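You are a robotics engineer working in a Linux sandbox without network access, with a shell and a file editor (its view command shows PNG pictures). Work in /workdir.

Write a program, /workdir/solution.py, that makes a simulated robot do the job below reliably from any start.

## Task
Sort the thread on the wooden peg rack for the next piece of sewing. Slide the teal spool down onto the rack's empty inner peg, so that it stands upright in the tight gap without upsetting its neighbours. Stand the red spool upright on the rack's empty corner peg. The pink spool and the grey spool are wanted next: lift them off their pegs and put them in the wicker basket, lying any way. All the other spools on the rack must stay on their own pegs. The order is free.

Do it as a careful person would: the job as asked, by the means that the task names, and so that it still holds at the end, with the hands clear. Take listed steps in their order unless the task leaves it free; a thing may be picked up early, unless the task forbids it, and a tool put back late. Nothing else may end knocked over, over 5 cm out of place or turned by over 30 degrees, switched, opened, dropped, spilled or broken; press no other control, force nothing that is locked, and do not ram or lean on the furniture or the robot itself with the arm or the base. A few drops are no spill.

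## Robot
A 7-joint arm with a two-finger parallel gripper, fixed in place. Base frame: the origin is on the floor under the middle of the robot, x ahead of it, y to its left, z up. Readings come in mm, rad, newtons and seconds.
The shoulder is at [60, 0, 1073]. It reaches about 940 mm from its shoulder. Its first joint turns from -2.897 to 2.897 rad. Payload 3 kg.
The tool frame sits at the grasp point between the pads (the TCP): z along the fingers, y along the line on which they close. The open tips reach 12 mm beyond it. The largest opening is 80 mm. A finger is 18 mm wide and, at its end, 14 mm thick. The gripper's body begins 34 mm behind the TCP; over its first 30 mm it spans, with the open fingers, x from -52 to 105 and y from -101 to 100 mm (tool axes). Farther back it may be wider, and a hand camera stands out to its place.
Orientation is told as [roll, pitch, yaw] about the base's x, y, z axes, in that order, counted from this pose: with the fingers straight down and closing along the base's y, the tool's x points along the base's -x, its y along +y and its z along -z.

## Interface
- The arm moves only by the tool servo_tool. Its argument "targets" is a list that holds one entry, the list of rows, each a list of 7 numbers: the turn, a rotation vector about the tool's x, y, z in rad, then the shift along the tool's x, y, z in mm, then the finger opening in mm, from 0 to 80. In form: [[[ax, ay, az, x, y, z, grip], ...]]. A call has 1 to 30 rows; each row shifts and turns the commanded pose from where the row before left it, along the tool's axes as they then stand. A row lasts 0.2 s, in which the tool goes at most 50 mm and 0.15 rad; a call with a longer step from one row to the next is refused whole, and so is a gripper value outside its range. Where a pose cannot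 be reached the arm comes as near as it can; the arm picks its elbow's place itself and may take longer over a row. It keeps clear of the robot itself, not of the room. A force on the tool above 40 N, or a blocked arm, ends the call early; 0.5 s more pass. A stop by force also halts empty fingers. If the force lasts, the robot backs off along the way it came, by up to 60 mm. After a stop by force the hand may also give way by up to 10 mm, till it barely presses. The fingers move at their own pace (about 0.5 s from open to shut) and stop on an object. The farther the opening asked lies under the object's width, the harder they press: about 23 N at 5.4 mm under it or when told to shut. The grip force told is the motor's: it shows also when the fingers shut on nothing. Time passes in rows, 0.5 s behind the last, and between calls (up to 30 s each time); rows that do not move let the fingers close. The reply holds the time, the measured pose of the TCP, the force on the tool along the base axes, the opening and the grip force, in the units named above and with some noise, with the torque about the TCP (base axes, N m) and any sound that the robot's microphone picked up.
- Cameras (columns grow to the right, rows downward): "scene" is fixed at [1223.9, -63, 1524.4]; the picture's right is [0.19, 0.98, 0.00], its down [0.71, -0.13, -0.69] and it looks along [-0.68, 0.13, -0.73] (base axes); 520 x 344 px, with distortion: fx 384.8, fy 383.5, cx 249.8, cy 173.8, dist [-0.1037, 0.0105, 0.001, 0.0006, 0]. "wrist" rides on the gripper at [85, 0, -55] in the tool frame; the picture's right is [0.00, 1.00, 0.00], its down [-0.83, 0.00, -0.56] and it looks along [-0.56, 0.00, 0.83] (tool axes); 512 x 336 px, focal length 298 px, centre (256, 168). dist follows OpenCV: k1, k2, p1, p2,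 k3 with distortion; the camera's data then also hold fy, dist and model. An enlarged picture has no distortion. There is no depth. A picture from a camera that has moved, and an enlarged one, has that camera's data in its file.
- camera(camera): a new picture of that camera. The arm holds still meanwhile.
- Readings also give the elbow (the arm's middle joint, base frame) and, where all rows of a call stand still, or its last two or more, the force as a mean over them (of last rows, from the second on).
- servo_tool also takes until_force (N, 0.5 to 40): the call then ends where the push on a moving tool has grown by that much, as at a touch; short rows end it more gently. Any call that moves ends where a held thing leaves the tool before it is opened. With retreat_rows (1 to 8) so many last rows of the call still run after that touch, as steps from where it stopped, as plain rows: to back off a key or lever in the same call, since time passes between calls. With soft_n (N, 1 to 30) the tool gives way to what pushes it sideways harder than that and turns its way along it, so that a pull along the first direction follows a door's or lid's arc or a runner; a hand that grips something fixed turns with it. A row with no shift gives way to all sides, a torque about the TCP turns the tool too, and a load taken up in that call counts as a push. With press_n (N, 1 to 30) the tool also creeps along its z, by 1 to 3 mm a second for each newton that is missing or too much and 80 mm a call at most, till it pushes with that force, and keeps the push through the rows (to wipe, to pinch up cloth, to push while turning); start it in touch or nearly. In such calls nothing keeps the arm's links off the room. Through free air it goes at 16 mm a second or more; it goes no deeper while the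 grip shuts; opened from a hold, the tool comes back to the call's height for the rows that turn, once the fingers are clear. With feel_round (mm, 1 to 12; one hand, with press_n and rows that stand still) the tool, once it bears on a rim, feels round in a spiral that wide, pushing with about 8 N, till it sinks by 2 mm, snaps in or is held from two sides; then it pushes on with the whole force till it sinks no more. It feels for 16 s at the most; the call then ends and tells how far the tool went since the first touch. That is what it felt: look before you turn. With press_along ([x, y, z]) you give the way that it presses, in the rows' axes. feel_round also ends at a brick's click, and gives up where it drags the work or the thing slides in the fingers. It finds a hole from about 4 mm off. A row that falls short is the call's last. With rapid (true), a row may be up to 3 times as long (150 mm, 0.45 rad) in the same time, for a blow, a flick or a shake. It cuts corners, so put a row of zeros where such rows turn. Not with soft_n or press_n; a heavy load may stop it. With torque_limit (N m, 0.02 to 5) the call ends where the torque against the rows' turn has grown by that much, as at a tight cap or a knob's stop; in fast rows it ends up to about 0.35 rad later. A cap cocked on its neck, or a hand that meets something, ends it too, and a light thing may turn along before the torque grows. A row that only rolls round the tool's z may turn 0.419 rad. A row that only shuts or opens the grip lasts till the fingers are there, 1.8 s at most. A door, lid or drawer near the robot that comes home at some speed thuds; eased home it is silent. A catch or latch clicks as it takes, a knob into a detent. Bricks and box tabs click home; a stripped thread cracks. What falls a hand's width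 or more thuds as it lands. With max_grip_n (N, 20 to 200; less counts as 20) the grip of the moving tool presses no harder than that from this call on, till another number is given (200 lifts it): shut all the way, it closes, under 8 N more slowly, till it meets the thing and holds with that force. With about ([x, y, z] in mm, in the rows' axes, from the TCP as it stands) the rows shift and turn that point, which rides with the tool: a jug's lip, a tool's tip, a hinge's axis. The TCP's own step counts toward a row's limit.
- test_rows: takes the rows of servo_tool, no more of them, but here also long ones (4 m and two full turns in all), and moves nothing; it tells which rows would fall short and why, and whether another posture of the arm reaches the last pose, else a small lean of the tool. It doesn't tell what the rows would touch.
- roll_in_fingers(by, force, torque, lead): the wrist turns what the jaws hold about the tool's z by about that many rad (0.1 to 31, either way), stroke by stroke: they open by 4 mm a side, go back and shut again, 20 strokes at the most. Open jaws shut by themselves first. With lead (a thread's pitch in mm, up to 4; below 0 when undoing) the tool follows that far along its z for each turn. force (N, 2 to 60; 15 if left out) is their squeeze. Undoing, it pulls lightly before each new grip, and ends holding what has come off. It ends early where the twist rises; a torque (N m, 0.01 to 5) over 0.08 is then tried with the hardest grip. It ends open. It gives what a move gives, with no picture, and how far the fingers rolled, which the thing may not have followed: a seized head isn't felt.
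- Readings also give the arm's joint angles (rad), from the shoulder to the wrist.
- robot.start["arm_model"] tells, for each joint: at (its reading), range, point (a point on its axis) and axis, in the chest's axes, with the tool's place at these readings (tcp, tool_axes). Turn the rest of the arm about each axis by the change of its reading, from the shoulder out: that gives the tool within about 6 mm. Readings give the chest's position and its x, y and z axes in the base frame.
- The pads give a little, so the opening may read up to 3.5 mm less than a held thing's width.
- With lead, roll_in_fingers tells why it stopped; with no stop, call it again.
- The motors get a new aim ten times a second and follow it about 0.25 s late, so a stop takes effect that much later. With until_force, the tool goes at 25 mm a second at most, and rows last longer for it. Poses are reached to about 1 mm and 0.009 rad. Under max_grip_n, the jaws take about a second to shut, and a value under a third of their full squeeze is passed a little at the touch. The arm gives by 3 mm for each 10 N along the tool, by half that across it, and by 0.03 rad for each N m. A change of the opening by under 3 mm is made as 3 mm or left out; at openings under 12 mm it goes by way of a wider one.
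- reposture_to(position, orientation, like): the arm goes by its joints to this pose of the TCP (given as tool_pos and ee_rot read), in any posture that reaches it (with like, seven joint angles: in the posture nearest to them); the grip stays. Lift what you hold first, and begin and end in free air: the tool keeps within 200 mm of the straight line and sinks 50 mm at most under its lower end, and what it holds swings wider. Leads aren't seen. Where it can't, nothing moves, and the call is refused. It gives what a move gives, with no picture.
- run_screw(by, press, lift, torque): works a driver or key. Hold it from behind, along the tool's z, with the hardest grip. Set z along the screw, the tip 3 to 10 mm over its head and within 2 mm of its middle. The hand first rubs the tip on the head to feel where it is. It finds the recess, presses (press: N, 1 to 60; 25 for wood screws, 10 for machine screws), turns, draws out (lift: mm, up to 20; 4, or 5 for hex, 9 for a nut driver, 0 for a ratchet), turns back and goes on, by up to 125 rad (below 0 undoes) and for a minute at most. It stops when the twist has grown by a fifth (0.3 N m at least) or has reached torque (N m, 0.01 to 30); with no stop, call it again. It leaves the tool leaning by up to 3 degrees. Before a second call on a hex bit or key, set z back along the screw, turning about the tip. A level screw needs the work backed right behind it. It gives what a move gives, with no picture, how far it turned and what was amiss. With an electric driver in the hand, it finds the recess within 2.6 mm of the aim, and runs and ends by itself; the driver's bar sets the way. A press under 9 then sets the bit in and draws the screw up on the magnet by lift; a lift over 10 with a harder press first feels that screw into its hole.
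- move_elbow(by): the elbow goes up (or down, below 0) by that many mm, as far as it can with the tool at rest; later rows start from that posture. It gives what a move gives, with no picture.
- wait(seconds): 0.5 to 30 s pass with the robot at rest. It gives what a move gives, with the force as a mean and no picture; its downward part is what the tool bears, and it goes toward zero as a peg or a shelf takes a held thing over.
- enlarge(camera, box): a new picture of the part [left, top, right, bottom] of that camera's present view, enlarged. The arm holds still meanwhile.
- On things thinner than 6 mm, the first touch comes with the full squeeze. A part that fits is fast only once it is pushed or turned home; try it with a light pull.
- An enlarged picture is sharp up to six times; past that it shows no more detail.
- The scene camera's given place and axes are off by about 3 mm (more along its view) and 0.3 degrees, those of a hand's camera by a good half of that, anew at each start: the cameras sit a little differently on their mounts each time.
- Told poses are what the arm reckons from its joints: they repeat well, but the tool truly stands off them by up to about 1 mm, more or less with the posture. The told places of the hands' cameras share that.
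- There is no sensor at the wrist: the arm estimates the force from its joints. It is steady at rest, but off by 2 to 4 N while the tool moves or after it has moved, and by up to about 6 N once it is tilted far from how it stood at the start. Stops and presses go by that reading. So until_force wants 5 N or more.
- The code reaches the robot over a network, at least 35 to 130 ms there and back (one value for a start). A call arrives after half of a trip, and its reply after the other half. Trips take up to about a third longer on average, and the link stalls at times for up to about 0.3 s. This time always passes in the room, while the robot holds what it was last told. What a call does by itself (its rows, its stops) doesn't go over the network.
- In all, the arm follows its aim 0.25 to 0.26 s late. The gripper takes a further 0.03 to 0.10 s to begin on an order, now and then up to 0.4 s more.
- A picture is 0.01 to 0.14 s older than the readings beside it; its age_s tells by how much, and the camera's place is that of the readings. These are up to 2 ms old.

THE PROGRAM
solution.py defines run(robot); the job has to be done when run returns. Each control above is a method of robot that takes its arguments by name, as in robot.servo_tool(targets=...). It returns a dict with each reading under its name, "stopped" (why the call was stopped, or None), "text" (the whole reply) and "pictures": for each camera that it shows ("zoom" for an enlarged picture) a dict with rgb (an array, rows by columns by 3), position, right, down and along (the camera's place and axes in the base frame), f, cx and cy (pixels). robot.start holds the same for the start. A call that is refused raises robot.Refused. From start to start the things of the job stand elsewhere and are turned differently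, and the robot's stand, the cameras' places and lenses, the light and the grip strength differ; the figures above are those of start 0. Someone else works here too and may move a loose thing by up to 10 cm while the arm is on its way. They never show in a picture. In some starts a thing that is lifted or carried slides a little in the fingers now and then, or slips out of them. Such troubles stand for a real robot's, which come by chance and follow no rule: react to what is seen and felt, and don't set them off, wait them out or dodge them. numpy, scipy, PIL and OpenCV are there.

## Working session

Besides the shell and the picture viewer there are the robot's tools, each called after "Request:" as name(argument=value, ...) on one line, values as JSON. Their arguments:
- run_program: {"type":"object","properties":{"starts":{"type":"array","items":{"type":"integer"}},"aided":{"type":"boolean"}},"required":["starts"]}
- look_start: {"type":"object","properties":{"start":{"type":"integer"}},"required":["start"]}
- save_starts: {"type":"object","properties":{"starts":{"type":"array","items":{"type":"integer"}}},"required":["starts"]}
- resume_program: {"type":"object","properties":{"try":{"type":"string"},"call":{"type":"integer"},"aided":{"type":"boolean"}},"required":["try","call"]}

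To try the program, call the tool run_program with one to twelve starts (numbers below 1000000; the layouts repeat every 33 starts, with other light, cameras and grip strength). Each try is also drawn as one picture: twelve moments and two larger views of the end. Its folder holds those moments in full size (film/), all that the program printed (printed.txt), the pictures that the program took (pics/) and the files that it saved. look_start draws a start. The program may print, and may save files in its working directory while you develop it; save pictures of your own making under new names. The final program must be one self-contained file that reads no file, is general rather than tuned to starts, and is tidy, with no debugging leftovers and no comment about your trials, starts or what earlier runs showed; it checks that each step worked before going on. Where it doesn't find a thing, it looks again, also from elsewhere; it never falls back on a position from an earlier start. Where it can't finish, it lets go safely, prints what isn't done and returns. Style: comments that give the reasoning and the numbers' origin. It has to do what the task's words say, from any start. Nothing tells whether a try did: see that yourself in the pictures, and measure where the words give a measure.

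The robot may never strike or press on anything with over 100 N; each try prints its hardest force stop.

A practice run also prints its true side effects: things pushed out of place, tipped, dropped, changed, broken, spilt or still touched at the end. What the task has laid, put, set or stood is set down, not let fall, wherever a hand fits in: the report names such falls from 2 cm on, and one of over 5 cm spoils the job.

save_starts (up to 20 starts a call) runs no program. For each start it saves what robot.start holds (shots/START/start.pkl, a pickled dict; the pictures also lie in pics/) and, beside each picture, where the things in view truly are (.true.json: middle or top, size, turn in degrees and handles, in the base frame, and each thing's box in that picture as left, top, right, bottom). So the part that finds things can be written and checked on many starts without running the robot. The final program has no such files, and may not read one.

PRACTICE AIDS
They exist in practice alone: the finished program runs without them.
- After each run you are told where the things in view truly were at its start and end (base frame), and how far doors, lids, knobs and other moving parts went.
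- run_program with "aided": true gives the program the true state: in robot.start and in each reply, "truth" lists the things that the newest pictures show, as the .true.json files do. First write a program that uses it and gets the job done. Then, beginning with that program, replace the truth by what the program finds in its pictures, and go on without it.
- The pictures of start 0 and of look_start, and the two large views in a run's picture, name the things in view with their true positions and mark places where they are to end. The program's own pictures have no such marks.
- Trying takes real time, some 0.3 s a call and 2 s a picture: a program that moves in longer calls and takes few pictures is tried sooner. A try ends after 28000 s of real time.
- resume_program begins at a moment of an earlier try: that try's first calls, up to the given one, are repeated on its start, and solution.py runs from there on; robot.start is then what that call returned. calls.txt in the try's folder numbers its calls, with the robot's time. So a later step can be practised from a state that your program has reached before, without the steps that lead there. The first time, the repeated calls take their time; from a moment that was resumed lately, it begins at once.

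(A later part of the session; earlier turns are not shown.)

```bash
cd /workdir; wc -l src/*.py; cat dev/build.sh; cat src/a_base.py src/b_vision.py
```

```text
  155 src/a_base.py
  342 src/b_vision.py
  145 src/c_fit.py
  189 src/d_arm.py
  131 src/e_world.py
  221 src/f_plan.py
  306 src/g_eyes.py
  196 src/h_job.py
 1685 total
#!/bin/bash
# usage: build.sh [final | extra dev files]
cd /workdir
python3 - "$@" <<'P'
import glob,sys
s='\n\n\n'.join(open(f).read().strip('\n') for f in sorted(glob.glob('src/*.py')))+'\n'
open('dev/core.py','w').write(s)
if sys.argv[1:]!=['final']:
    s+=open('dev/wrap.py').read()+''.join(open(f).read() for f in sys.argv[1:])
compile(s,'solution.py','exec'); open('solution.py','w').write(s); print(len(s.split('\n')),'lines')
P
"""Sorts the thread spools on the peg rack.

The teal spool goes onto the empty inner peg, the red one onto the empty corner peg, and the
pink and grey ones from their pegs into the basket. Each spool is handled in a loop of "find it,
plan, move it, look at the result", so a spool that is moved, slides or falls is simply found again.

Lengths are in mm and angles in rad; places are in the base frame unless told otherwise.
"""
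import functools
import itertools
from collections import namedtuple

import cv2
import numpy as np
from scipy import ndimage
from scipy.optimize import least_squares
from scipy.spatial.transform import Rotation

# ------------------------------------------------------------------------------------------------
# Sizes of the things, as measured. Where they stand is found anew in every run.
# ------------------------------------------------------------------------------------------------
TABLE_Z = 750.0
SPOOL_R, SPOOL_H = 12.0, 48.0
FACE_R, THREAD_R, BORE_R = 11.5, 11.55, 3.3     # the white discs at both ends are bevelled
# Where thread meets white in a picture, as (distance from the middle, radius): the near disc
# overhangs the thread, while at the far one the thread is seen to round off.
NEAR_SEAM, FAR_SEAM = (21.45, 12.0), (20.8, 10.9)
BOARD_HALF, BOARD_Z = np.array([125.0, 48.0]), TABLE_Z + 14
PEG_R, PEG_TOP = 2.5, BOARD_Z + 38
PEGS = np.array([(x, y) for y in (-23, 23) for x in range(-100, 101, 40)], float)   # rack's frame
CORNER_PEGS = {0, 5, 6, 11}
RACK_TOP = BOARD_Z + SPOOL_H
BASKET_HALF, BASKET_CORNER = np.array([158.0, 102.0]), 32.0     # the rim's outer outline
BASKET_FLOOR, BASKET_RIM = TABLE_Z + 8, TABLE_Z + 100
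BASKET_WALL, BASKET_TAPER = 12.0, 0.12  # the rim's width; the wall comes in by 0.12 mm per mm down

# Thread colours in percent of the white of a spool's end. Only their direction in RGB is used,
# so "grey" stands for black and white thread too; brightness tells those three apart.
THREADS = {"teal": (12, 27, 33), "red": (42, 12, 14), "pink": (62, 35, 44), "grey": (40, 39, 39),
           "purple": (29, 17, 35), "orange": (66, 34, 15), "brown": (34, 23, 17),
           "blue": (14, 19, 34), "green": (17, 30, 16), "yellow": (69, 55, 13)}

FOR_PEGS, FOR_BASKET = ("teal", "red"), ("pink", "grey")

UP = np.array([0.0, 0.0, 1.0])

# A spool's axis points to its labelled end, which is the top.
Spool = namedtuple("Spool", "centre axis")


def standing(xy, support):
    return Spool(np.array([xy[0], xy[1], support + SPOOL_H / 2]), UP)


def is_on_end(spool):
    return abs(spool.axis[2]) > np.cos(np.radians(10))


def is_upright(spool):
    return is_on_end(spool) and spool.axis[2] > 0


def pointing(spool, direction):
    """The spool with that end taken as its top which points more nearly this way."""
    return Spool(spool.centre, spool.axis * np.where(spool.axis @ direction < 0, -1, 1)[..., None])


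def norm(v):
    return np.linalg.norm(v, axis=-1)


def unit(v):
    v = np.asarray(v, float)
    return v / np.maximum(norm(v), 1e-9)[..., None]


def across(axis):
    """Two unit vectors at right angles to an axis and to each other."""
    return np.linalg.svd(axis[None])[2][1:]


def wrap(angle):
    return (angle + np.pi) % (2 * np.pi) - np.pi


def flat(angle):
    """Level unit vectors that point along these azimuths."""
    return np.stack([np.cos(angle), np.sin(angle), np.zeros_like(angle)], -1)


def azimuth(v):
    return np.arctan2(v[..., 1], v[..., 0])


def at_height(xy, z):
    xy = np.asarray(xy, float)[..., :2]
    return np.concatenate([xy, np.broadcast_to(z, xy.shape[:-1])[..., None]], -1)


def grid(xs, ys):
    return np.stack(np.meshgrid(xs, ys), -1).reshape(-1, 2).astype(float)


def turned(xy, angle):
    c, s = np.cos(angle), np.sin(angle)
    return np.stack([c * xy[..., 0] - s * xy[..., 1], s * xy[..., 0] + c * xy[..., 1]], -1)


def to_base(frame, xy):
    """A frame is (x, y, yaw) on the table."""
    return frame[..., :2] + turned(np.asarray(xy, float), frame[..., 2])


def to_frame(frame, xy):
    return turned(np.asarray(xy, float)[..., :2] - frame[:2], -frame[2])


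def beyond(a, b):
    """Signed distance from a right-angled edge, given how far a point is beyond its two faces."""
    return np.hypot(np.maximum(a, 0), np.maximum(b, 0)) + np.minimum(np.maximum(a, b), 0)


def outside_box(xy, half, corner=0.0):
    q = np.abs(xy) - half + corner
    return beyond(q[..., 0], q[..., 1]) - corner


def outside_spool(points, spool):
    d = points - spool.centre
    along = d @ spool.axis
    return beyond(norm(d - along[..., None] * spool.axis) - SPOOL_R, np.abs(along) - SPOOL_H / 2)


def spool_points(spool, spokes=12):
    """Points on a spool's sides and in the middle of its ends."""
    ring = SPOOL_R * flat(np.arange(spokes) * 2 * np.pi / spokes)[:, :2] @ across(spool.axis)
    spine = spool.centre + np.linspace(-SPOOL_H / 2, SPOOL_H / 2, 5)[:, None] * spool.axis
    return (spine[:, None] + np.vstack([ring, np.zeros(3)])).reshape(-1, 3)


def maximise(score, start, spread, rounds=8, draws=300):
    """Cross-entropy search; score takes many guesses at once. Returns the best and its score."""
    rng = np.random.default_rng(0)
    best, mean, spread = np.array(start, float), np.array(start, float), np.array(spread, float)
    guesses = mean + spread * rng.standard_normal((draws, len(mean)))
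    for _ in range(rounds):
        guesses[0] = best
        values = score(guesses)
        elite = guesses[np.argsort(-values)[:max(draws // 12, 10)]]
        best, mean = elite[0], elite.mean(0)
        covariance = 1.5 * np.cov(elite.T) + np.diag((0.01 * spread) ** 2)
        guesses = rng.multivariate_normal(mean, covariance, draws)
    return best, values.max()


# ------------------------------------------------------------------------------------------------
# Pictures
# ------------------------------------------------------------------------------------------------
class View:
    """A picture with its camera. The correction is a shift and a turn in the camera's own axes."""

    def __init__(self, picture, correction=np.zeros(6)):
        self.rgb = np.asarray(picture["rgb"], np.float32)
        self.light = (self.rgb.min(axis=2) + self.rgb.mean(axis=2)) / 2    # high only for white
        self.size = np.array(self.rgb.shape[1::-1])
        self.hidden = np.zeros(self.light.shape, bool)
        self.f = np.array([picture["f"], picture.get("fy", picture["f"])], float)
        self.c = np.array([picture["cx"], picture["cy"]], float) - 0.5     # to pixel indices
        self.dist = None if picture.get("dist") is None else np.array(picture["dist"], float)
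        u, _, vt = np.linalg.svd(np.array([picture[k] for k in ("right", "down", "along")]).T)
        self.told = np.array(picture["position"], float), u @ vt
        self.correct(correction)

    def correct(self, correction):
        position, axes = self.told
        self.position = position + axes @ correction[:3]
        self.axes = axes @ Rotation.from_rotvec(correction[3:6]).as_matrix()

    def project(self, points):
        q = (points - self.position) @ self.axes
        x, y = (q[..., i] / np.maximum(q[..., 2], 1e-3) for i in (0, 1))
        if self.dist is not None:
            k1, k2, p1, p2, k3 = self.dist
            r2 = np.minimum(x * x + y * y, 1.5)     # the lens model folds back far outside the view
            gain = 1 + r2 * (k1 + r2 * (k2 + r2 * k3))
            x, y = (x * gain + 2 * p1 * x * y + p2 * (r2 + 2 * x * x),
                    y * gain + p1 * (r2 + 2 * y * y) + 2 * p2 * x * y)
        return np.clip(np.stack([x, y], -1) * self.f + self.c, -9999, 9999)

    def on_plane(self, pixels, z):
        """Where the rays through these pixels meet a level plane."""
        n = (np.reshape(pixels, (-1, 2)) - self.c) / self.f
        if self.dist is not None and len(n):
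            n = cv2.undistortPoints(n[:, None], np.eye(3), self.dist)[:, 0]
        rays = np.c_[n, np.ones(len(n))] @ self.axes.T
        reach = (z - self.position[2]) / np.minimum(rays[:, 2:], -0.05)
        xy = (self.position + rays * reach)[:, :2]
        return xy[0] if np.shape(pixels) == (2,) else xy

    def sample(self, points, image):
        """The image's values at these points; NaN outside the picture."""
        uv = self.project(points).astype(np.float32)
        shape = uv.shape[:-1]
        uv = uv.reshape(-1, shape[-1], 2)
        values = cv2.remap(image, uv[..., 0], uv[..., 1], cv2.INTER_LINEAR,
                           borderMode=cv2.BORDER_CONSTANT, borderValue=(np.nan,) * 4)
        return values.reshape(shape + image.shape[2:])

    def covered(self, things):
        """The part of the picture that is covered by convex things, each given by points."""
        mask = np.zeros(self.light.shape, np.uint8)
        for points in things:
            if np.all((points - self.position) @ self.axes[:, 2] > 0):
                cv2.fillConvexPoly(mask, cv2.convexHull(self.project(points).astype(np.int32)), 1)
        return cv2.dilate(mask, np.ones((5, 5))) > 0

    def masked(self, image):
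        image = np.array(image, np.float32)
        image[self.hidden] = np.nan
        return image

    def sees(self, points):
        return np.isfinite(self.sample(np.atleast_2d(points), self.masked(self.light)))

    def pixel_size(self, point):
        return norm(point - self.position) / self.f[0]

    def log_colour(self, blur):
        return np.log(cv2.GaussianBlur(self.rgb, (0, 0), blur) + 4)     # + 4 tames noise in the dark

    def plan_grid(self, z, step):
        """Points on a level plane that cover the picture, as far as the arm could reach."""
        pixels = grid(*(np.linspace(0, n - 1, 5) for n in self.size))
        xy = np.clip(self.on_plane(pixels, z), -1050, 1050)
        axes = (np.arange(low, high + step, step) for low, high in zip(xy.min(0), xy.max(0)))
        return at_height(np.stack(np.meshgrid(*axes), -1), z)


def peaks(score, least, spacing, most):
    """Indices of the highest local maxima of a map."""
    found = (score == cv2.dilate(score, np.ones((spacing, spacing)))) & (score > least)
    return sorted(zip(*np.nonzero(found)), key=lambda index: -score[index])[:most]


# ------------------------------------------------------------------------------------------------
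# Standing spools: a white disc with a dark bore
# ------------------------------------------------------------------------------------------------
End = namedtuple("End", "pixel white")      # the bore's middle, and the colour of the disc


def end_candidates(view, z):
    """Places on a level plane that look like a white ring, darker inside and around."""
    step = 1.5
    places = view.plan_grid(z, step)
    plan = view.sample(places, view.light)
    radius = np.hypot(*np.mgrid[-12:13, -12:13]) * step

    def ring(inner, outer):
        kernel = np.clip(np.minimum(outer - radius, radius - inner) / step + 0.5, 0, 1)
        return cv2.filter2D(np.nan_to_num(plan), -1, kernel / kernel.sum())

    bore, face, around = ring(-step, 2.5), ring(5.5, 10), ring(13.5, 16.5)
    score = np.minimum(face - bore, 1.5 * (face - around)) / (face + 20) * np.isfinite(plan)
    found = peaks(score, 0.1, 9, 60)
    return np.array([places[index][:2] for index in found]).reshape(-1, 2)


def steepest(slopes, offsets):
    """Where each row of slopes is highest, to a fraction of a step; NaN if that is out of view."""
    rows = np.arange(len(slopes))
    index = np.clip(np.nan_to_num(slopes, nan=np.inf).argmax(1), 1, len(offsets) - 2)
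    a, b, c = (slopes[rows, index + k] for k in (-1, 0, 1))
    fraction = np.clip(0.5 * (a - c) / np.minimum(a - 2 * b + c, -1e-6), -1, 1)
    return offsets[index] + fraction * (offsets[1] - offsets[0])


def fit_circle(points, noise):
    """The middle of a circle through the points, and the share of them that lie on it."""
    circle, weights = np.r_[points.mean(0), BORE_R], np.ones(len(points))
    for _ in range(8):
        slope = np.c_[unit(points - circle[:2]), np.ones(len(points))] * weights[:, None]
        miss = norm(points - circle[:2]) - circle[2]
        circle += np.linalg.lstsq(slope, miss * weights, rcond=None)[0]
        miss = norm(points - circle[:2]) - circle[2]
        weights = 1 / (1 + (miss / noise) ** 2)
    return circle[:2], np.mean(np.abs(miss) < 2 * noise)


def measure_end(view, xy, z):
    """Measures the spool end near xy by the edge of its bore. None if it is not one."""
    spokes = flat(np.linspace(0, 2 * np.pi, 48, endpoint=False))[:, :2]
    radii = np.arange(0, 9.5, 0.1)
    near_bore, on_face = (radii > 1.2) & (radii < 5.8), radii > 5.5
    pixel_size = view.pixel_size(at_height(xy, z))
    light, centre = view.masked(view.light), xy
    for _ in range(3):
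        points = at_height(centre + spokes[:, None] * radii[:, None], z)
        profiles = view.sample(points, light)
        slopes = ndimage.gaussian_filter1d(profiles, max(6 * pixel_size, 1.5), axis=1, order=1)
        edge = centre + spokes * steepest(slopes[:, near_bore], radii[near_bore])[:, None]
        if np.isnan(edge).any():
            return None
        centre, roundness = fit_circle(edge, max(0.15, 0.3 * pixel_size))
        if norm(centre - xy) > 4:
            return None
    face = np.nanmedian(profiles[:, on_face], axis=1)
    dark_bore = profiles[:, radii < 2].mean() < 0.72 * np.median(face)
    even_face = np.percentile(face, 15) > 0.55 * np.median(face)     # a shadow may cross it
    if not (roundness > 0.7 and dark_bore and even_face):
        return None
    white = np.nanmedian(view.sample(points[:, on_face], view.rgb), axis=(0, 1))
    return End(view.project(at_height(centre, z)), white)


def find_ends(view, z):
    """All spool ends that show at about this height."""
    ends = []
    for xy in end_candidates(view, z):
        end = measure_end(view, xy, z)
        if end and all(norm(end.pixel - other.pixel) > 3 for other in ends):
            ends.append(end)
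    return ends


def thread_samples(view, spool, others):
    """Colours on the part of a standing spool's thread that shows in a picture."""
    top = spool.centre + UP * SPOOL_H / 2
    sight = view.position - top
    # The upper part of the thread is the least shaded by neighbours.
    angles, depths = grid(azimuth(sight) + np.linspace(-0.7, 0.7, 7), range(9, 23, 2)).T
    points = top + THREAD_R * flat(angles) - UP * depths[:, None]
    # From straight above the thread is only a glossy sliver.
    clear = view.sees(points) & (norm(sight[:2]) > 0.25 * sight[2])
    rays = points[:, None] + unit(view.position - points)[:, None] * np.arange(4, 70, 4)[:, None]
    for other in others:
        if other is not spool:
            clear &= outside_spool(rays, other).min(1) > 1.5
    return view.sample(points, view.rgb)[clear]


def name_spools(colours):
    """Which of these thread colours, by peg, are the pink and the grey one."""
    def gap(peg, name):
        return norm(unit(colours[peg]) - unit(THREADS[name]))

    def all_like(name):
        return [peg for peg in colours if min(THREADS, key=lambda other: gap(peg, other)) == name]

    # Black, grey and white thread are all neutral. Black is under half as bright as grey, and grey
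    # is the darker one of the other two.
    light = [peg for peg in all_like("grey") if colours[peg].mean() > 0.6 * np.mean(THREADS["grey"])]
    pegs = {"pink": min(all_like("pink"), key=lambda peg: gap(peg, "pink"), default=None),
            "grey": min(light, key=lambda peg: colours[peg].mean(), default=None)}
    return {peg: name for name, peg in pegs.items() if peg is not None}


# ------------------------------------------------------------------------------------------------
# The rack: a lattice of spool ends
# ------------------------------------------------------------------------------------------------
def match_pegs(rack, tops, tolerance):
    """Pairs (index of a top, index of its peg)."""
    gaps = norm(tops[:, None] - to_base(rack, PEGS))
    return [(i, int(row.argmin())) for i, row in enumerate(gaps) if row.min() < tolerance]


def align_rack(rack, tops, pairs):
    """The rack's frame fitted to the paired tops; the old yaw counts as much as a 20 mm lever."""
    seen, pegs = tops[[i for i, _ in pairs]], PEGS[[peg for _, peg in pairs]]
    a, b = turned(pegs - pegs.mean(0), rack[2]), seen - seen.mean(0)
    yaw = rack[2] + np.arctan2(np.sum(a[:, 0] * b[:, 1] - a[:, 1] * b[:, 0]), np.sum(a * b) + 400)
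    return np.r_[seen.mean(0) - turned(pegs.mean(0), yaw), yaw]


def find_rack(tops, tolerance, pegs=slice(None)):
    """The frame of the lattice with most tops on these pegs, its y away from the robot. Or None."""
    best, best_score = None, 0
    for i, j in zip(*np.nonzero(np.abs(norm(tops[:, None] - tops) - 80) < tolerance)):
        yaw = azimuth(tops[j] - tops[i])       # two tops, two pegs apart in one row
        if flat(yaw + np.pi / 2)[:2] @ tops[i] < 0:
            continue
        racks = np.c_[tops[i] - turned(PEGS, yaw), np.full(len(PEGS), yaw)]
        gaps = norm(to_base(racks[:, None], PEGS[pegs])[:, :, None] - tops).min(2)
        scores = np.clip(1 - (gaps / (1.5 * tolerance)) ** 2, 0, None).sum(1)
        if scores.max() > best_score:
            best, best_score = racks[scores.argmax()], scores.max()
    if best_score < 5:      # fewer spools could be a chance pattern
        return None
    return align_rack(best, tops, match_pegs(best, tops, 1.5 * tolerance))


def spot_rack(view):
    """The rack's rough frame, searched for all over a picture. None if it is not in it."""
    return find_rack(end_candidates(view, RACK_TOP), 5)


def refit_rack(view, rack, pegs):
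    """The rack's frame from the bores on these pegs, if it has moved by 3 mm at most. Else None.

    The height of the tops is fitted too, so that an error in the camera's height does no harm.
    """
    ends = {peg: measure_end(view, to_base(rack, PEGS[peg]), RACK_TOP) for peg in pegs}
    pegs = [peg for peg in pegs if ends[peg]]
    if len(pegs) < 3:
        return None
    pixels = np.array([ends[peg].pixel for peg in pegs])

    def misses(x):
        errors = view.on_plane(pixels, RACK_TOP + x[3]) - to_base(x[:3], PEGS[pegs])
        return np.r_[errors.ravel() / 0.2, wrap(x[2] - rack[2]) / 0.02, x[3] / 1.5]

    return least_squares(misses, np.r_[rack, 0], x_scale="jac", loss="soft_l1").x[:3]


def calibrate(rack, sightings):
    """The wrist camera's mounting error and the rack's frame, from the lattice seen from all round.

    A sighting is a view and its ends by peg. Each view may also be off by itself, since
    the arm's told pose is off by up to a millimetre, depending on its posture.
    """
    def misses(x):
        errors = [x[:3] / 2.5, x[3:6] / 0.004, x[9:] / 0.5]       # the stated tolerances
        for (view, ends), shift in zip(sightings, x[9:].reshape(-1, 3)):
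            view.correct(x[:6])
            seen = view.on_plane([end.pixel for end in ends.values()], RACK_TOP + shift[2]) + shift[:2]
            errors.append((seen - to_base(x[6:9], PEGS[list(ends)])).ravel() / 0.2)
        return np.concatenate(errors)

    start = np.r_[np.zeros(6), rack, np.zeros(3 * len(sightings))]
    x = least_squares(misses, start, x_scale="jac", loss="soft_l1", f_scale=2.0).x
    misses(x)       # leaves the views corrected
    return x[:6], x[6:9]


# ------------------------------------------------------------------------------------------------
# The basket: warm in colour against the blue table, and rough against the brown floor
# ------------------------------------------------------------------------------------------------
def warmth(view, blur):
    colour = view.log_colour(blur)
    return colour[..., 0] - colour[..., 2]


def spot_basket(view):
    """The basket's rough frame, searched for all over a picture. None if it is not in it."""
    step = 6.0
    places = view.plan_grid(BASKET_RIM - 25, step)     # a side view shows the walls as well as the rim
    fine, coarse = (view.log_colour(blur)[..., 0] for blur in (0.7, 2.5))
    roughness = cv2.GaussianBlur(np.minimum(np.abs(fine - coarse), 0.12), (0, 0), 2.5)
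    warm = warmth(view, 2.0)
    warm -= np.percentile(warm, 5)      # the table is the coolest large thing, whatever the cast
    wicker = np.clip((warm - 0.3) / 0.25, 0, 1) * np.clip((roughness - 0.015) / 0.025, 0, 1)
    plan = np.nan_to_num(view.sample(places, view.masked(wicker)), nan=0.25)
    offsets = np.stack(np.meshgrid(*[np.arange(-38, 39) * step] * 2), -1)
    best, best_score = None, 0.35
    for yaw in np.radians(np.arange(0, 180, 6)):
        out = outside_box(turned(offsets, -yaw), BASKET_HALF, BASKET_CORNER)
        inside, around = out < 0, (out > 10) & (out < 40)
        score = cv2.filter2D(plan, -1, inside / inside.sum() - 0.7 * around / around.sum(),
                             borderType=cv2.BORDER_CONSTANT)
        index = np.unravel_index(score.argmax(), score.shape)
        if score[index] > best_score:
            best, best_score = np.r_[places[index][:2], yaw], score[index]
    return best


def rim_outline():
    """Points along the straight parts of the rim's outer edge, and their outward normals."""
    points, normals = [], []
    for axis in (0, 1):
        extent = BASKET_HALF[1 - axis] - BASKET_CORNER
        for sign in (-1, 1):
            for along in np.arange(-extent, extent + 1, 7):
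                points.append(np.roll([sign * BASKET_HALF[axis], along], axis))
                normals.append(np.roll([sign, 0.0], axis))
    return np.array(points), np.array(normals)


def fit_basket(view, basket):
    """Fits the rim's outline in a picture from above. None unless it shows well on three sides."""
    points, normals = rim_outline()
    z = BASKET_RIM - BASKET_WALL / 2
    for reach, spread in ((16, (20, 20, 0.12)), (8, (6, 6, 0.04)), (3, (2, 2, 0.01))):
        blur = max(0.4 * reach / view.pixel_size(at_height(basket, z)), 0.8)
        image = view.masked(warmth(view, blur))

        def contrast(frames):
            inner, outer = (view.sample(at_height(to_base(frames[:, None], points + k * normals), z),
                                        image) for k in (-reach, reach))
            return np.clip(inner - outer, -0.1, 0.4)

        # Points out of view count as a weak edge, so the fit neither seeks nor shuns them.
        basket, _ = maximise(lambda frames: np.nan_to_num(contrast(frames), nan=0.12).mean(1),
                             basket, spread, rounds=6)
    sharp = np.nan_to_num(contrast(basket[None])[0]) > 0.1
    sides = sum(np.sum(sharp[(normals == n).all(1)]) >= 7 for n in np.unique(normals, axis=0))
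    return basket if sides >= 3 else None
```

```bash
cd /workdir; cat src/h_job.py
```

```text
# ------------------------------------------------------------------------------------------------
# The job
# ------------------------------------------------------------------------------------------------
ROUNDS = 12     # of finding and moving one spool; a single fall can take three of them
PASSES = 3      # over all four spools; the last one only looks, if all is well


class Job:
    def __init__(self, robot):
        self.robot, self.arm, self.world = robot, Arm(robot), World()
        self.eyes = Eyes(robot, self.arm, self.world)
        self.pegs = {}      # for the teal and the red spool
        self.held = None    # in the tool's frame
        self.failed = []    # the poses of grasps that came to nothing
        self.done = set()   # the spools that were in their place when last looked for

    def survey(self):
        self.eyes.survey_rack()
        empty = self.world.free_pegs(None)
        self.pegs = {"teal": min(empty - CORNER_PEGS), "red": min(empty & CORNER_PEGS)}
        self.eyes.survey_basket()
        self.eyes.locate("red")     # so that the hand keeps off it while it sees to the teal one

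    def is_home(self, name):
        spool = self.world.spools[name]
        if name in FOR_BASKET:
            return self.world.in_basket(spool.centre) and spool.centre[2] < BASKET_RIM
        return self.world.peg_under(spool) == self.pegs[name]

    def pick(self, name):
        arm, world = self.arm, self.world
        planned_for = world.spools[name].centre
        for pose, opening in plan_grasps(world, name, self.failed, arm.pose):
            if arm.can_follow(np.vstack([arm.route(raised(pose, 90)), pose])):
                break
        else:
            raise Setback(f"the hand does not fit round the {name} spool")
        arm.opening = opening
        self.failed.append(pose)        # until it has worked
        # It is looked at again on the way down, the last time with the fingertips just over it.
        for height in (90, 24):
            arm.travel(raised(pose, height))
            self.eyes.recheck(name)
            pose[:3] += world.spools[name].centre - planned_for
            planned_for = world.spools[name].centre
        arm.shift((pose[:3] - arm.position) * (1, 1, 0), 5)
        arm.feel_down(arm.position[2] - pose[2])
        if arm.position[2] > pose[2] + 4:
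            raise Setback(f"the hand met something on its way to the {name} spool")
        arm.jaws(0)
        if not arm.holding:
            raise Setback(f"the fingers did not close on the {name} spool")
        self.failed.pop()
        # The pads bring it to their middle and, if they have it by its sides, square to themselves.
        centre, axis = in_hand(world.spools[name], arm.position, arm.axes)
        held = Spool(centre * (1, 0, 1), unit(axis * (1, arm.width > 2 * SPOOL_R + 6, 1)))
        self.held = pointing(held, BACKWARD) if name in FOR_BASKET else held
        way_out = world.from_under_rim(world.spools[name])
        if way_out.any():
            arm.shift(way_out + 3 * UP, 5, until_force=TOUCH_N)
            self.track(name)

    def track(self, name):
        """Notes where the held spool is now, which is where to look for it if it is gone."""
        arm = self.arm
        centre = arm.position + arm.axes @ self.held.centre
        if not arm.holding:
            self.held = None
            self.world.spools[name] = standing(centre, self.world.support(centre))
            raise Setback(f"the {name} spool slipped out of the fingers")
        self.world.spools[name] = Spool(centre, arm.axes @ self.held.axis)

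    def lowest(self, name):
        self.track(name)
        return spool_points(self.world.spools[name])[:, 2].min()

    def carry(self, name, plan, hover):
        """Takes the held spool to `hover` mm above the best planned pose that the arm reaches."""
        arm = self.arm
        for goal in plan(self.world, name, self.held, arm.pose):
            path = plan_carry(self.world, name, self.held, arm.pose, raised(goal, hover))
            if arm.can_follow(np.vstack([path, goal])):
                break
        else:
            raise Setback(f"the hand does not fit where the {name} spool is to go")
        arrived = arm.follow(path)
        self.track(name)
        if not arrived:
            raise Setback("the arm did not get where it was sent")

    def let_go(self):
        self.arm.jaws(min(self.arm.width + TIGHT_GAP, 80))
        self.held = None
        self.arm.shift(UP * 60, 10)

    def lower(self, name):
        """Lowers the held spool till the table or the basket bears it, and lets go of it."""
        spools = self.world.spools
        support = self.world.support(spools[name].centre)
        self.arm.feel_down(self.lowest(name) - support + 8)
        gap = self.lowest(name) - support       # as reckoned: it may have slid in the fingers
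        if gap > 18:
            raise Setback(f"the {name} spool met something on its way down")
        self.let_go()
        spools[name] = Spool(spools[name].centre - UP * gap, spools[name].axis)

    def put_on_table(self, name):
        self.carry(name, plan_on_table, HEADROOM)
        self.lower(name)

    def put_in_basket(self, name):
        self.carry(name, plan_in_basket, BASKET_RIM + HEADROOM - BASKET_FLOOR)
        self.eyes.check_basket(name)
        self.lower(name)

    def put_on_peg(self, name):
        arm, world, peg = self.arm, self.world, self.pegs[name]
        for attempt in range(8):
            self.carry(name, functools.partial(plan_on_peg, peg), RACK_TOP + HEADROOM - BOARD_Z)
            self.held = self.eyes.read_hand(name, self.held)
            # The bore's play allows for a tilt of 0.04; at more, the hand leans to make up for it.
            if abs(upright_lean(self.held) - arm.pose[4]) > 0.04 and attempt < 4:
                continue
            rack = refit_rack(self.eyes.look(), world.rack, world.staying_pegs())
            if rack is None:
                raise Setback("the rack is not where it was")
            world.move_rack(rack)
            # The bore has 0.8 mm of play round the peg. After a miss, the aim goes round in a ring.
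            aim = at_height(world.peg(peg), PEG_TOP + 5) + 1.2 * min(attempt, 1) * flat(attempt * 2.4)
            for _ in range(4):
                foot = arm.position + arm.axes @ (self.held.centre - self.held.axis * SPOOL_H / 2)
                if norm((aim - foot)[:2]) < 0.6 and foot[2] < aim[2] + 2:
                    break
                arm.shift(aim - foot, 6)
            touched = arm.feel_down(self.lowest(name) - BOARD_Z + 6)
            if self.lowest(name) < (BOARD_Z + PEG_TOP) / 2 and touched:
                return self.let_go()
        raise Setback(f"the {name} spool did not go onto its peg")

    def move_spool(self, name):
        """Takes a spool to its place if it stands upright, and else one step nearer to that."""
        upright = is_upright(self.world.spools[name])
        self.pick(name)
        if not upright:
            self.put_on_table(name)
        elif name in FOR_BASKET:
            self.put_in_basket(name)
        else:
            self.put_on_peg(name)

    def clear_off(self, name):
        """Ends with an empty hand in free air. What is still held is set down on the table first."""
        arm = self.arm
        if self.held is not None:
            try:
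                self.put_on_table(name)
            except (Setback, self.robot.Refused):
                if self.held is not None:       # then right here, on whatever is under it
                    arm.feel_down(arm.position[2] - TABLE_Z)
        if arm.opening == 0:
            self.let_go()
        arm.shift(UP * max(TRAVEL_Z - arm.position[2], 0), 20)

    def sort(self, name):
        """Brings one spool to its place. Tells whether there was anything to do about it."""
        self.done.discard(name)
        for attempt in range(ROUNDS):
            try:
                if attempt > 0:
                    self.eyes.follow_basket()
                    self.eyes.follow_rack()
                if not self.eyes.locate(name):
                    print(f"the {name} spool is nowhere to be seen")
                    break
                if self.is_home(name):
                    self.done.add(name)
                    return attempt > 0
                self.move_spool(name)
            except (Setback, self.robot.Refused) as setback:
                print(f"{setback}; looking again")
                self.clear_off(name)
        return True


def run(robot):
    job = Job(robot)
    try:
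        job.survey()
        for _ in range(PASSES):
            if not any([job.sort(name) for name in FOR_PEGS + FOR_BASKET]):
                break
    except (Setback, robot.Refused) as setback:
        print(setback)
    job.clear_off(None)
    left = [name for name in FOR_PEGS + FOR_BASKET if name not in job.done]
    print(f"Not done: the spools {', '.join(left)}." if left else "All four spools are in their places.")
```

```bash
cd /workdir; cat src/d_arm.py src/e_world.py
```

```text
# ------------------------------------------------------------------------------------------------
# The hand and its moves
#
# A pose is (x, y, z, heading, lean). The heading is the azimuth of the hand's camera side; a
# positive lean lifts that side. The fingers always close along a level line.
# ------------------------------------------------------------------------------------------------
SHOULDER = np.array([60.0, 0.0, 1073.0])
CAMERA, CAMERA_SIGHT = np.array([85.0, 0.0, -55.0]), np.array([-0.56, 0.0, 0.83])   # tool's frame
DOWNWARD = np.diag([-1.0, 1.0, -1.0])       # the tool's axes at a reading of zero
TIP = 12.0                                  # the fingertips, beyond the TCP
TOUCH_N = 6.0                               # just over the error of the force estimate
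TRAVEL_Z = 940.0                            # an empty hand at any lean clears the basket's rim


class Setback(Exception):
    """A step did not go as planned. The hand has to clear off and look again."""


def make_pose(position, heading, lean=0.0):
    """Poses from their parts, which may be arrays."""
    parts = np.broadcast_arrays(*np.moveaxis(np.asarray(position, float), -1, 0), heading, lean)
    return np.stack(parts, -1)


def raised(pose, by):
    return pose + np.array([0, 0, by, 0, 0])


def tool_axes(poses):
    out, lean = flat(poses[..., 3]), poses[..., 4:]
    x, z = out * np.cos(lean) + UP * np.sin(lean), out * np.sin(lean) - UP * np.cos(lean)
    return np.stack([x, np.cross(z, x), z], -1)


def carried(poses, points):
    """Points of the tool's frame, in the base frame at each of these poses."""
    return poses[..., None, :3] + points @ tool_axes(poses).swapaxes(-1, -2)


def wrist_roll(poses):
    """The heading as seen from the shoulder, unwound to where the last joint has its range."""
    bearing = azimuth(poses[..., :3] - SHOULDER)
    return (poses[..., 3] - bearing - np.radians(45)) % (2 * np.pi) + np.radians(45)


def wrist_place(poses):
    """The arm's wrist lies 207 mm behind the TCP and 88 mm off the tool's axis, toward the shoulder."""
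    z, out = tool_axes(poses)[..., 2], poses[..., :3] - SHOULDER
    return poses[..., :3] - 207 * z - 88 * unit(out - z * np.sum(out * z, -1, keepdims=True))


def ease(poses):
    """How well the arm reaches these poses with its elbow up, in mm or degrees to spare.

    The figures are the arm model's: an upper arm of 327 mm, a forearm of 393 mm whose axis dips by
    another 12 degrees, and a hand that bends up from that axis by 33 degrees at most.
    """
    out, fingers = wrist_place(poses) - SHOULDER, tool_axes(poses)[..., 2]
    stretch, level = norm(out), norm(out[..., :2])
    at_wrist = np.arccos(np.clip((393 ** 2 + stretch ** 2 - 327 ** 2) / (2 * 393 * stretch), -1, 1))
    forearm_dip = np.degrees(at_wrist - np.arctan2(out[..., 2], level)) + 12
    hand_dip = np.degrees(np.arctan2(-fingers[..., 2], np.sum(fingers[..., :2] * unit(out[..., :2]), -1)))
    roll = 145 - np.abs(np.degrees(wrist_roll(poses)) - 225)
    return np.min([700 - stretch, stretch - 260, hand_dip - forearm_dip + 28, roll], axis=0)


def between(start, goal, step):
    """Poses along a straight move, at most `step` mm and 0.12 rad apart, the start left out."""
    goal = goal.copy()
    swing = azimuth(goal[:3] - SHOULDER) - azimuth(start[:3] - SHOULDER)
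    goal[3] = start[3] + wrap(swing) + wrist_roll(goal) - wrist_roll(start)
    count = int(max(norm(goal[:3] - start[:3]) / step, norm(goal[3:] - start[3:]) / 0.12)) + 1
    return np.linspace(start, goal, count + 1)[1:]


def box_points(x, y, z, step):
    """Points on the faces of a box."""
    sides = [np.linspace(low, high, int((high - low) / step) + 2) for low, high in (x, y, z)]
    points = np.stack(np.meshgrid(*sides), -1).reshape(-1, 3)
    return points[((points == points.min(0)) | (points == points.max(0))).any(1)]


def finger_points(opening, side):
    """A finger is 18 mm wide and 14 mm thick at the pad, and thickens to 26 mm at the hand's body."""
    points = box_points((-9, 9), (0, 1), (-34, TIP), 7)
    thickness = np.interp(points[:, 2], (-34, -6), (26, 14))
    points[:, 1] = side * (opening / 2 + points[:, 1] * thickness)
    return points


# The housing, the box at its back, the camera with its bracket, and the arm's last link with its knob.
HAND_BODY = np.vstack([box_points((-25, 25), (-102, 102), (-100, -34), 14),
                       box_points((-53, -25), (-18, 18), (-90, -36), 14),
                       box_points((73, 95), (-15, 15), (-70, -46), 14),
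                       box_points((25, 109), (-15, 15), (-100, -67), 14),
                       box_points((-50, 50), (-50, 50), (-200, -100), 30),
                       box_points((50, 95), (-30, 30), (-160, -100), 30)])
# The arm turns its wrist as it likes, so the wrist's housing is taken as the underside of a ball.
WRIST_BODY = 105 * unit(at_height(grid(range(-4, 5), range(-4, 5)), -2))


def arm_points(poses, opening):
    """Points on the fingers, the hand and the wrist, at each of these poses."""
    hand = np.vstack([HAND_BODY, finger_points(opening, -1), finger_points(opening, 1)])
    return np.concatenate([carried(poses, hand), wrist_place(poses)[..., None, :] + WRIST_BODY], -2)


class Arm:
    """Turns poses into rows, and keeps the latest readings."""

    def __init__(self, robot):
        self.robot = robot
        self.read(robot.start)
        self.aim = self.position, self.axes     # the commanded pose, from which rows count
        self.opening = min(self.width, 80.0)

    def read(self, reply):
        self.position = np.array(reply["tool_pos"], float)
        self.axes = Rotation.from_euler("xyz", reply["ee_rot"]).as_matrix() @ DOWNWARD
        self.width = reply["grip_width"]

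    @property
    def pose(self):
        x, y, z = self.axes.T
        return make_pose(self.position, np.arctan2(y[0], -y[1]), np.arctan2(x[2], -z[2]))

    @property
    def holding(self):
        """Whether it is shut on a spool, taken any way. The pads give by up to 3.5 mm."""
        return self.opening == 0 and 2 * SPOOL_R - 5 < self.width < np.hypot(2 * SPOOL_R, SPOOL_H) + 1

    def rows(self, places):
        rows, (position, axes) = [], self.aim
        for next_position, next_axes in places:
            turn = Rotation.from_matrix(axes.T @ next_axes).as_rotvec()
            rows.append([*turn.tolist(), *((next_position - position) @ axes).tolist(),
                         float(self.opening)])
            position, axes = next_position, next_axes
        return rows

    def send(self, places, **options):
        """Moves through these (position, axes). Tells whether the arm got there unhindered."""
        for first in range(0, len(places), 30):
            batch = places[first:first + 30]
            reply = self.robot.servo_tool(targets=[self.rows(batch)], **options)
            self.read(reply)
            position, axes = batch[-1]
            twist = Rotation.from_matrix(axes.T @ self.axes).magnitude()
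            if reply["stopped"] or norm(position - self.position) > 6 or twist > 0.04:
                self.aim = self.position, self.axes     # rows now count from where it stopped
                return False
            # Half of each small miss is put down to the aim, so that none builds up.
            self.aim = (position + self.position) / 2, axes
        return True

    def follow(self, poses, **options):
        return self.send([(pose[:3], tool_axes(pose)) for pose in poses], **options)

    def shift(self, offset, step, **options):
        """Moves by an offset, without turning."""
        position, axes = self.aim
        count = int(norm(offset) / step) + 1
        return self.send([(position + offset * (k + 1) / count, axes) for k in range(count)], **options)

    def feel_down(self, distance):
        """Goes down slowly. Tells whether it touched something before the end."""
        return not self.shift(-UP * distance, 4, until_force=TOUCH_N)

    def jaws(self, opening):
        self.opening = float(opening)
        self.send([self.aim])

    def route(self, pose):
        """Poses that lead to a pose: up, across and down, or straight there if it is close by."""
        start = self.pose
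        corners = [raised(end, max(TRAVEL_Z - end[2], 0)) for end in (start, pose)]
        if norm(pose[:2] - start[:2]) < 15 and norm(wrap(pose[3:] - start[3:])) < 0.1:
            corners = []
        return np.vstack([between(a, b, 35) for a, b in zip([start, *corners], [*corners, pose])])

    def travel(self, pose):
        if not self.follow(self.route(pose)):
            raise Setback("the arm did not get where it was sent")

    def can_follow(self, poses):
        """Asks the robot whether the arm reaches all these poses, one after the other."""
        poses = poses[::-(len(poses) // 25 + 1)][::-1]      # few rows are allowed, but long ones
        rows = self.rows([(pose[:3], tool_axes(pose)) for pose in poses])
        return "would fall short" not in self.robot.test_rows(targets=[rows])["text"]
# ------------------------------------------------------------------------------------------------
# What stands on the table, and where the hand fits in between
# ------------------------------------------------------------------------------------------------
CELL, MAP_HALF = 5.0, 1050.0        # the map of bare table covers all that the arm reaches
CLUTTER_TOP = TABLE_Z + 40          # taken for all small things of unknown kind; the pedal has 35


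class World:
    """The rack, the basket, the spools, and where the table has been seen to be bare."""

    def __init__(self):
        self.rack = self.basket = None
        self.spools = {}            # by name if to be sorted, else by peg or as ("basket", number)
        self.table_colour = None    # in log RGB
        axis = np.arange(-MAP_HALF, MAP_HALF + 1, CELL)
        self.cells = np.stack(np.meshgrid(axis, axis, indexing="ij"), -1)
        self.bare = np.zeros(self.cells.shape[:2], bool)

    def peg(self, index):
        return to_base(self.rack, PEGS[index])

    def peg_under(self, spool):
        """The index of the peg on which a spool is seated, or None."""
        seats = at_height(to_base(self.rack, PEGS), BOARD_Z + SPOOL_H / 2)
        gaps = norm(seats - spool.centre)
        return int(gaps.argmin()) if gaps.min() < 3 and is_on_end(spool) else None

    def move_rack(self, rack):
        self.move_along([key for key, s in self.spools.items() if self.peg_under(s) is not None],
                        self.rack, rack)
        self.rack = rack

    def move_basket(self, basket):
        basket[2] = self.basket[2] + wrap(2 * (basket[2] - self.basket[2])) / 2     # it is symmetric
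        # Less is within the error of the rim's fit, while the spools in it are known better.
        if norm(to_base(basket, BASKET_HALF) - to_base(self.basket, BASKET_HALF)) > 6:
            self.move_along([key for key, s in self.spools.items() if self.in_basket(s.centre)],
                            self.basket, basket)
            self.basket = basket

    def move_along(self, keys, old, new):
        for key in keys:
            centre, axis = self.spools[key]
            self.spools[key] = Spool(at_height(to_base(new, to_frame(old, centre)), centre[2]), axis)

    def outside_basket(self, xy):
        return outside_box(to_frame(self.basket, xy), BASKET_HALF, BASKET_CORNER)

    def in_basket(self, xy):
        return self.outside_basket(xy) < -BASKET_WALL

    def from_under_rim(self, spool):
        """The level shift, if any, that brings a spool at the basket's foot out from under its rim."""
        if self.in_basket(spool.centre):
            return np.zeros(3)
        outward = unit(self.outside_basket(spool.centre + np.eye(3)) - self.outside_basket(spool.centre))
        return outward * max(15 - self.outside_basket(spool_points(spool)).min(), 0)

    def in_front(self, places):
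        """Whether a hand at these places keeps off the sewing machine, which towers behind the rack."""
        return to_frame(self.rack, places)[..., 1] < 130

    def support(self, xy):
        if outside_box(to_frame(self.rack, xy), BOARD_HALF) < 0:
            return BOARD_Z
        return BASKET_FLOOR if self.in_basket(xy) else TABLE_Z

    def free_pegs(self, name):
        """The pegs that bear no spool, or only the named one."""
        return set(range(len(PEGS))) - {self.peg_under(spool) for spool in self.others(name)}

    def staying_pegs(self):
        """The pegs of the spools that are not to be moved."""
        return [key for key in self.spools if isinstance(key, int)]

    def others(self, name):
        return [spool for key, spool in self.spools.items() if key != name]

    def note_bare(self, view):
        """Whatever stands on the table hides it there from every side, so one glimpse is enough."""
        gap = view.log_colour(1.0) - self.table_colour
        brightness = gap.mean(2)
        like_table = (norm(gap - brightness[..., None]) < 0.085) & (np.abs(brightness + 0.1) < 0.6)
        cells = at_height(self.cells, TABLE_Z)
        near = norm(cells - view.position) < 650        # from farther off, small things blur away
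        self.bare |= near & (view.sample(cells, view.masked(like_table)) > 0.8)

    def clutter(self, name):
        """A function giving the distance to all that is neither bare table nor a known thing."""
        known = np.min([gap for gap, _ in self.prisms(self.cells, None)], axis=0) < 15
        free = self.bare | known
        if name in self.spools:     # it may have hidden the table around it in every picture
            free |= norm(self.cells - self.spools[name].centre[:2]) < SPOOL_H
        free = ~ndimage.binary_opening(~free, np.ones((2, 2)))      # specks are noise
        distances = CELL * (ndimage.distance_transform_edt(free) - ndimage.distance_transform_edt(~free))
        return lambda xy: ndimage.map_coordinates(
            distances, np.moveaxis(xy[..., :2] + MAP_HALF, -1, 0) / CELL, order=1, mode="nearest")

    def prisms(self, points, name):
        """All known things but one spool, as (level distance of the points, height of the top).

        The hand comes and goes straight from above, so what is under a top does not matter.
        """
        xy = points[..., :2]
        yield outside_box(to_frame(self.rack, xy), BOARD_HALF), BOARD_Z
        for index in self.free_pegs(name):
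            yield norm(xy - self.peg(index)) - PEG_R, PEG_TOP
        for spool in self.others(name):
            half = spool.axis[:2] * SPOOL_H / 2
            offset = xy - spool.centre[:2]
            along = np.clip(offset @ half / max(half @ half, 1e-6), -1, 1)
            yield norm(offset - along[..., None] * half) - SPOOL_R, spool_points(spool)[:, 2].max()
        outside = self.outside_basket(xy)
        yield outside, BASKET_FLOOR
        for drop in (0, 50):        # the sloping wall as two steps
            half = (BASKET_WALL + BASKET_TAPER * (drop + 50)) / 2
            yield np.abs(outside + half) - half, BASKET_RIM - drop

    def clearance(self, points, name):
        """The least distance of each set of points from the table and all known things but one."""
        z = points[..., 2]
        gaps = z - TABLE_Z
        for gap, top in self.prisms(points, name):
            gaps = np.minimum(gaps, beyond(gap, z - top))
        return gaps.min(-1)

    def exposure(self, xy, name, clutter):
        """Grows near other things and the table's edge, where a falling spool would do harm."""
        gaps = [gap for gap, top in self.prisms(xy, name) if top > BASKET_FLOOR]
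        near = np.exp(-np.maximum(gaps, 0) / 25).sum(0)
        return near + 4 * np.exp(-np.maximum(clutter(xy), 0) / 35)
```

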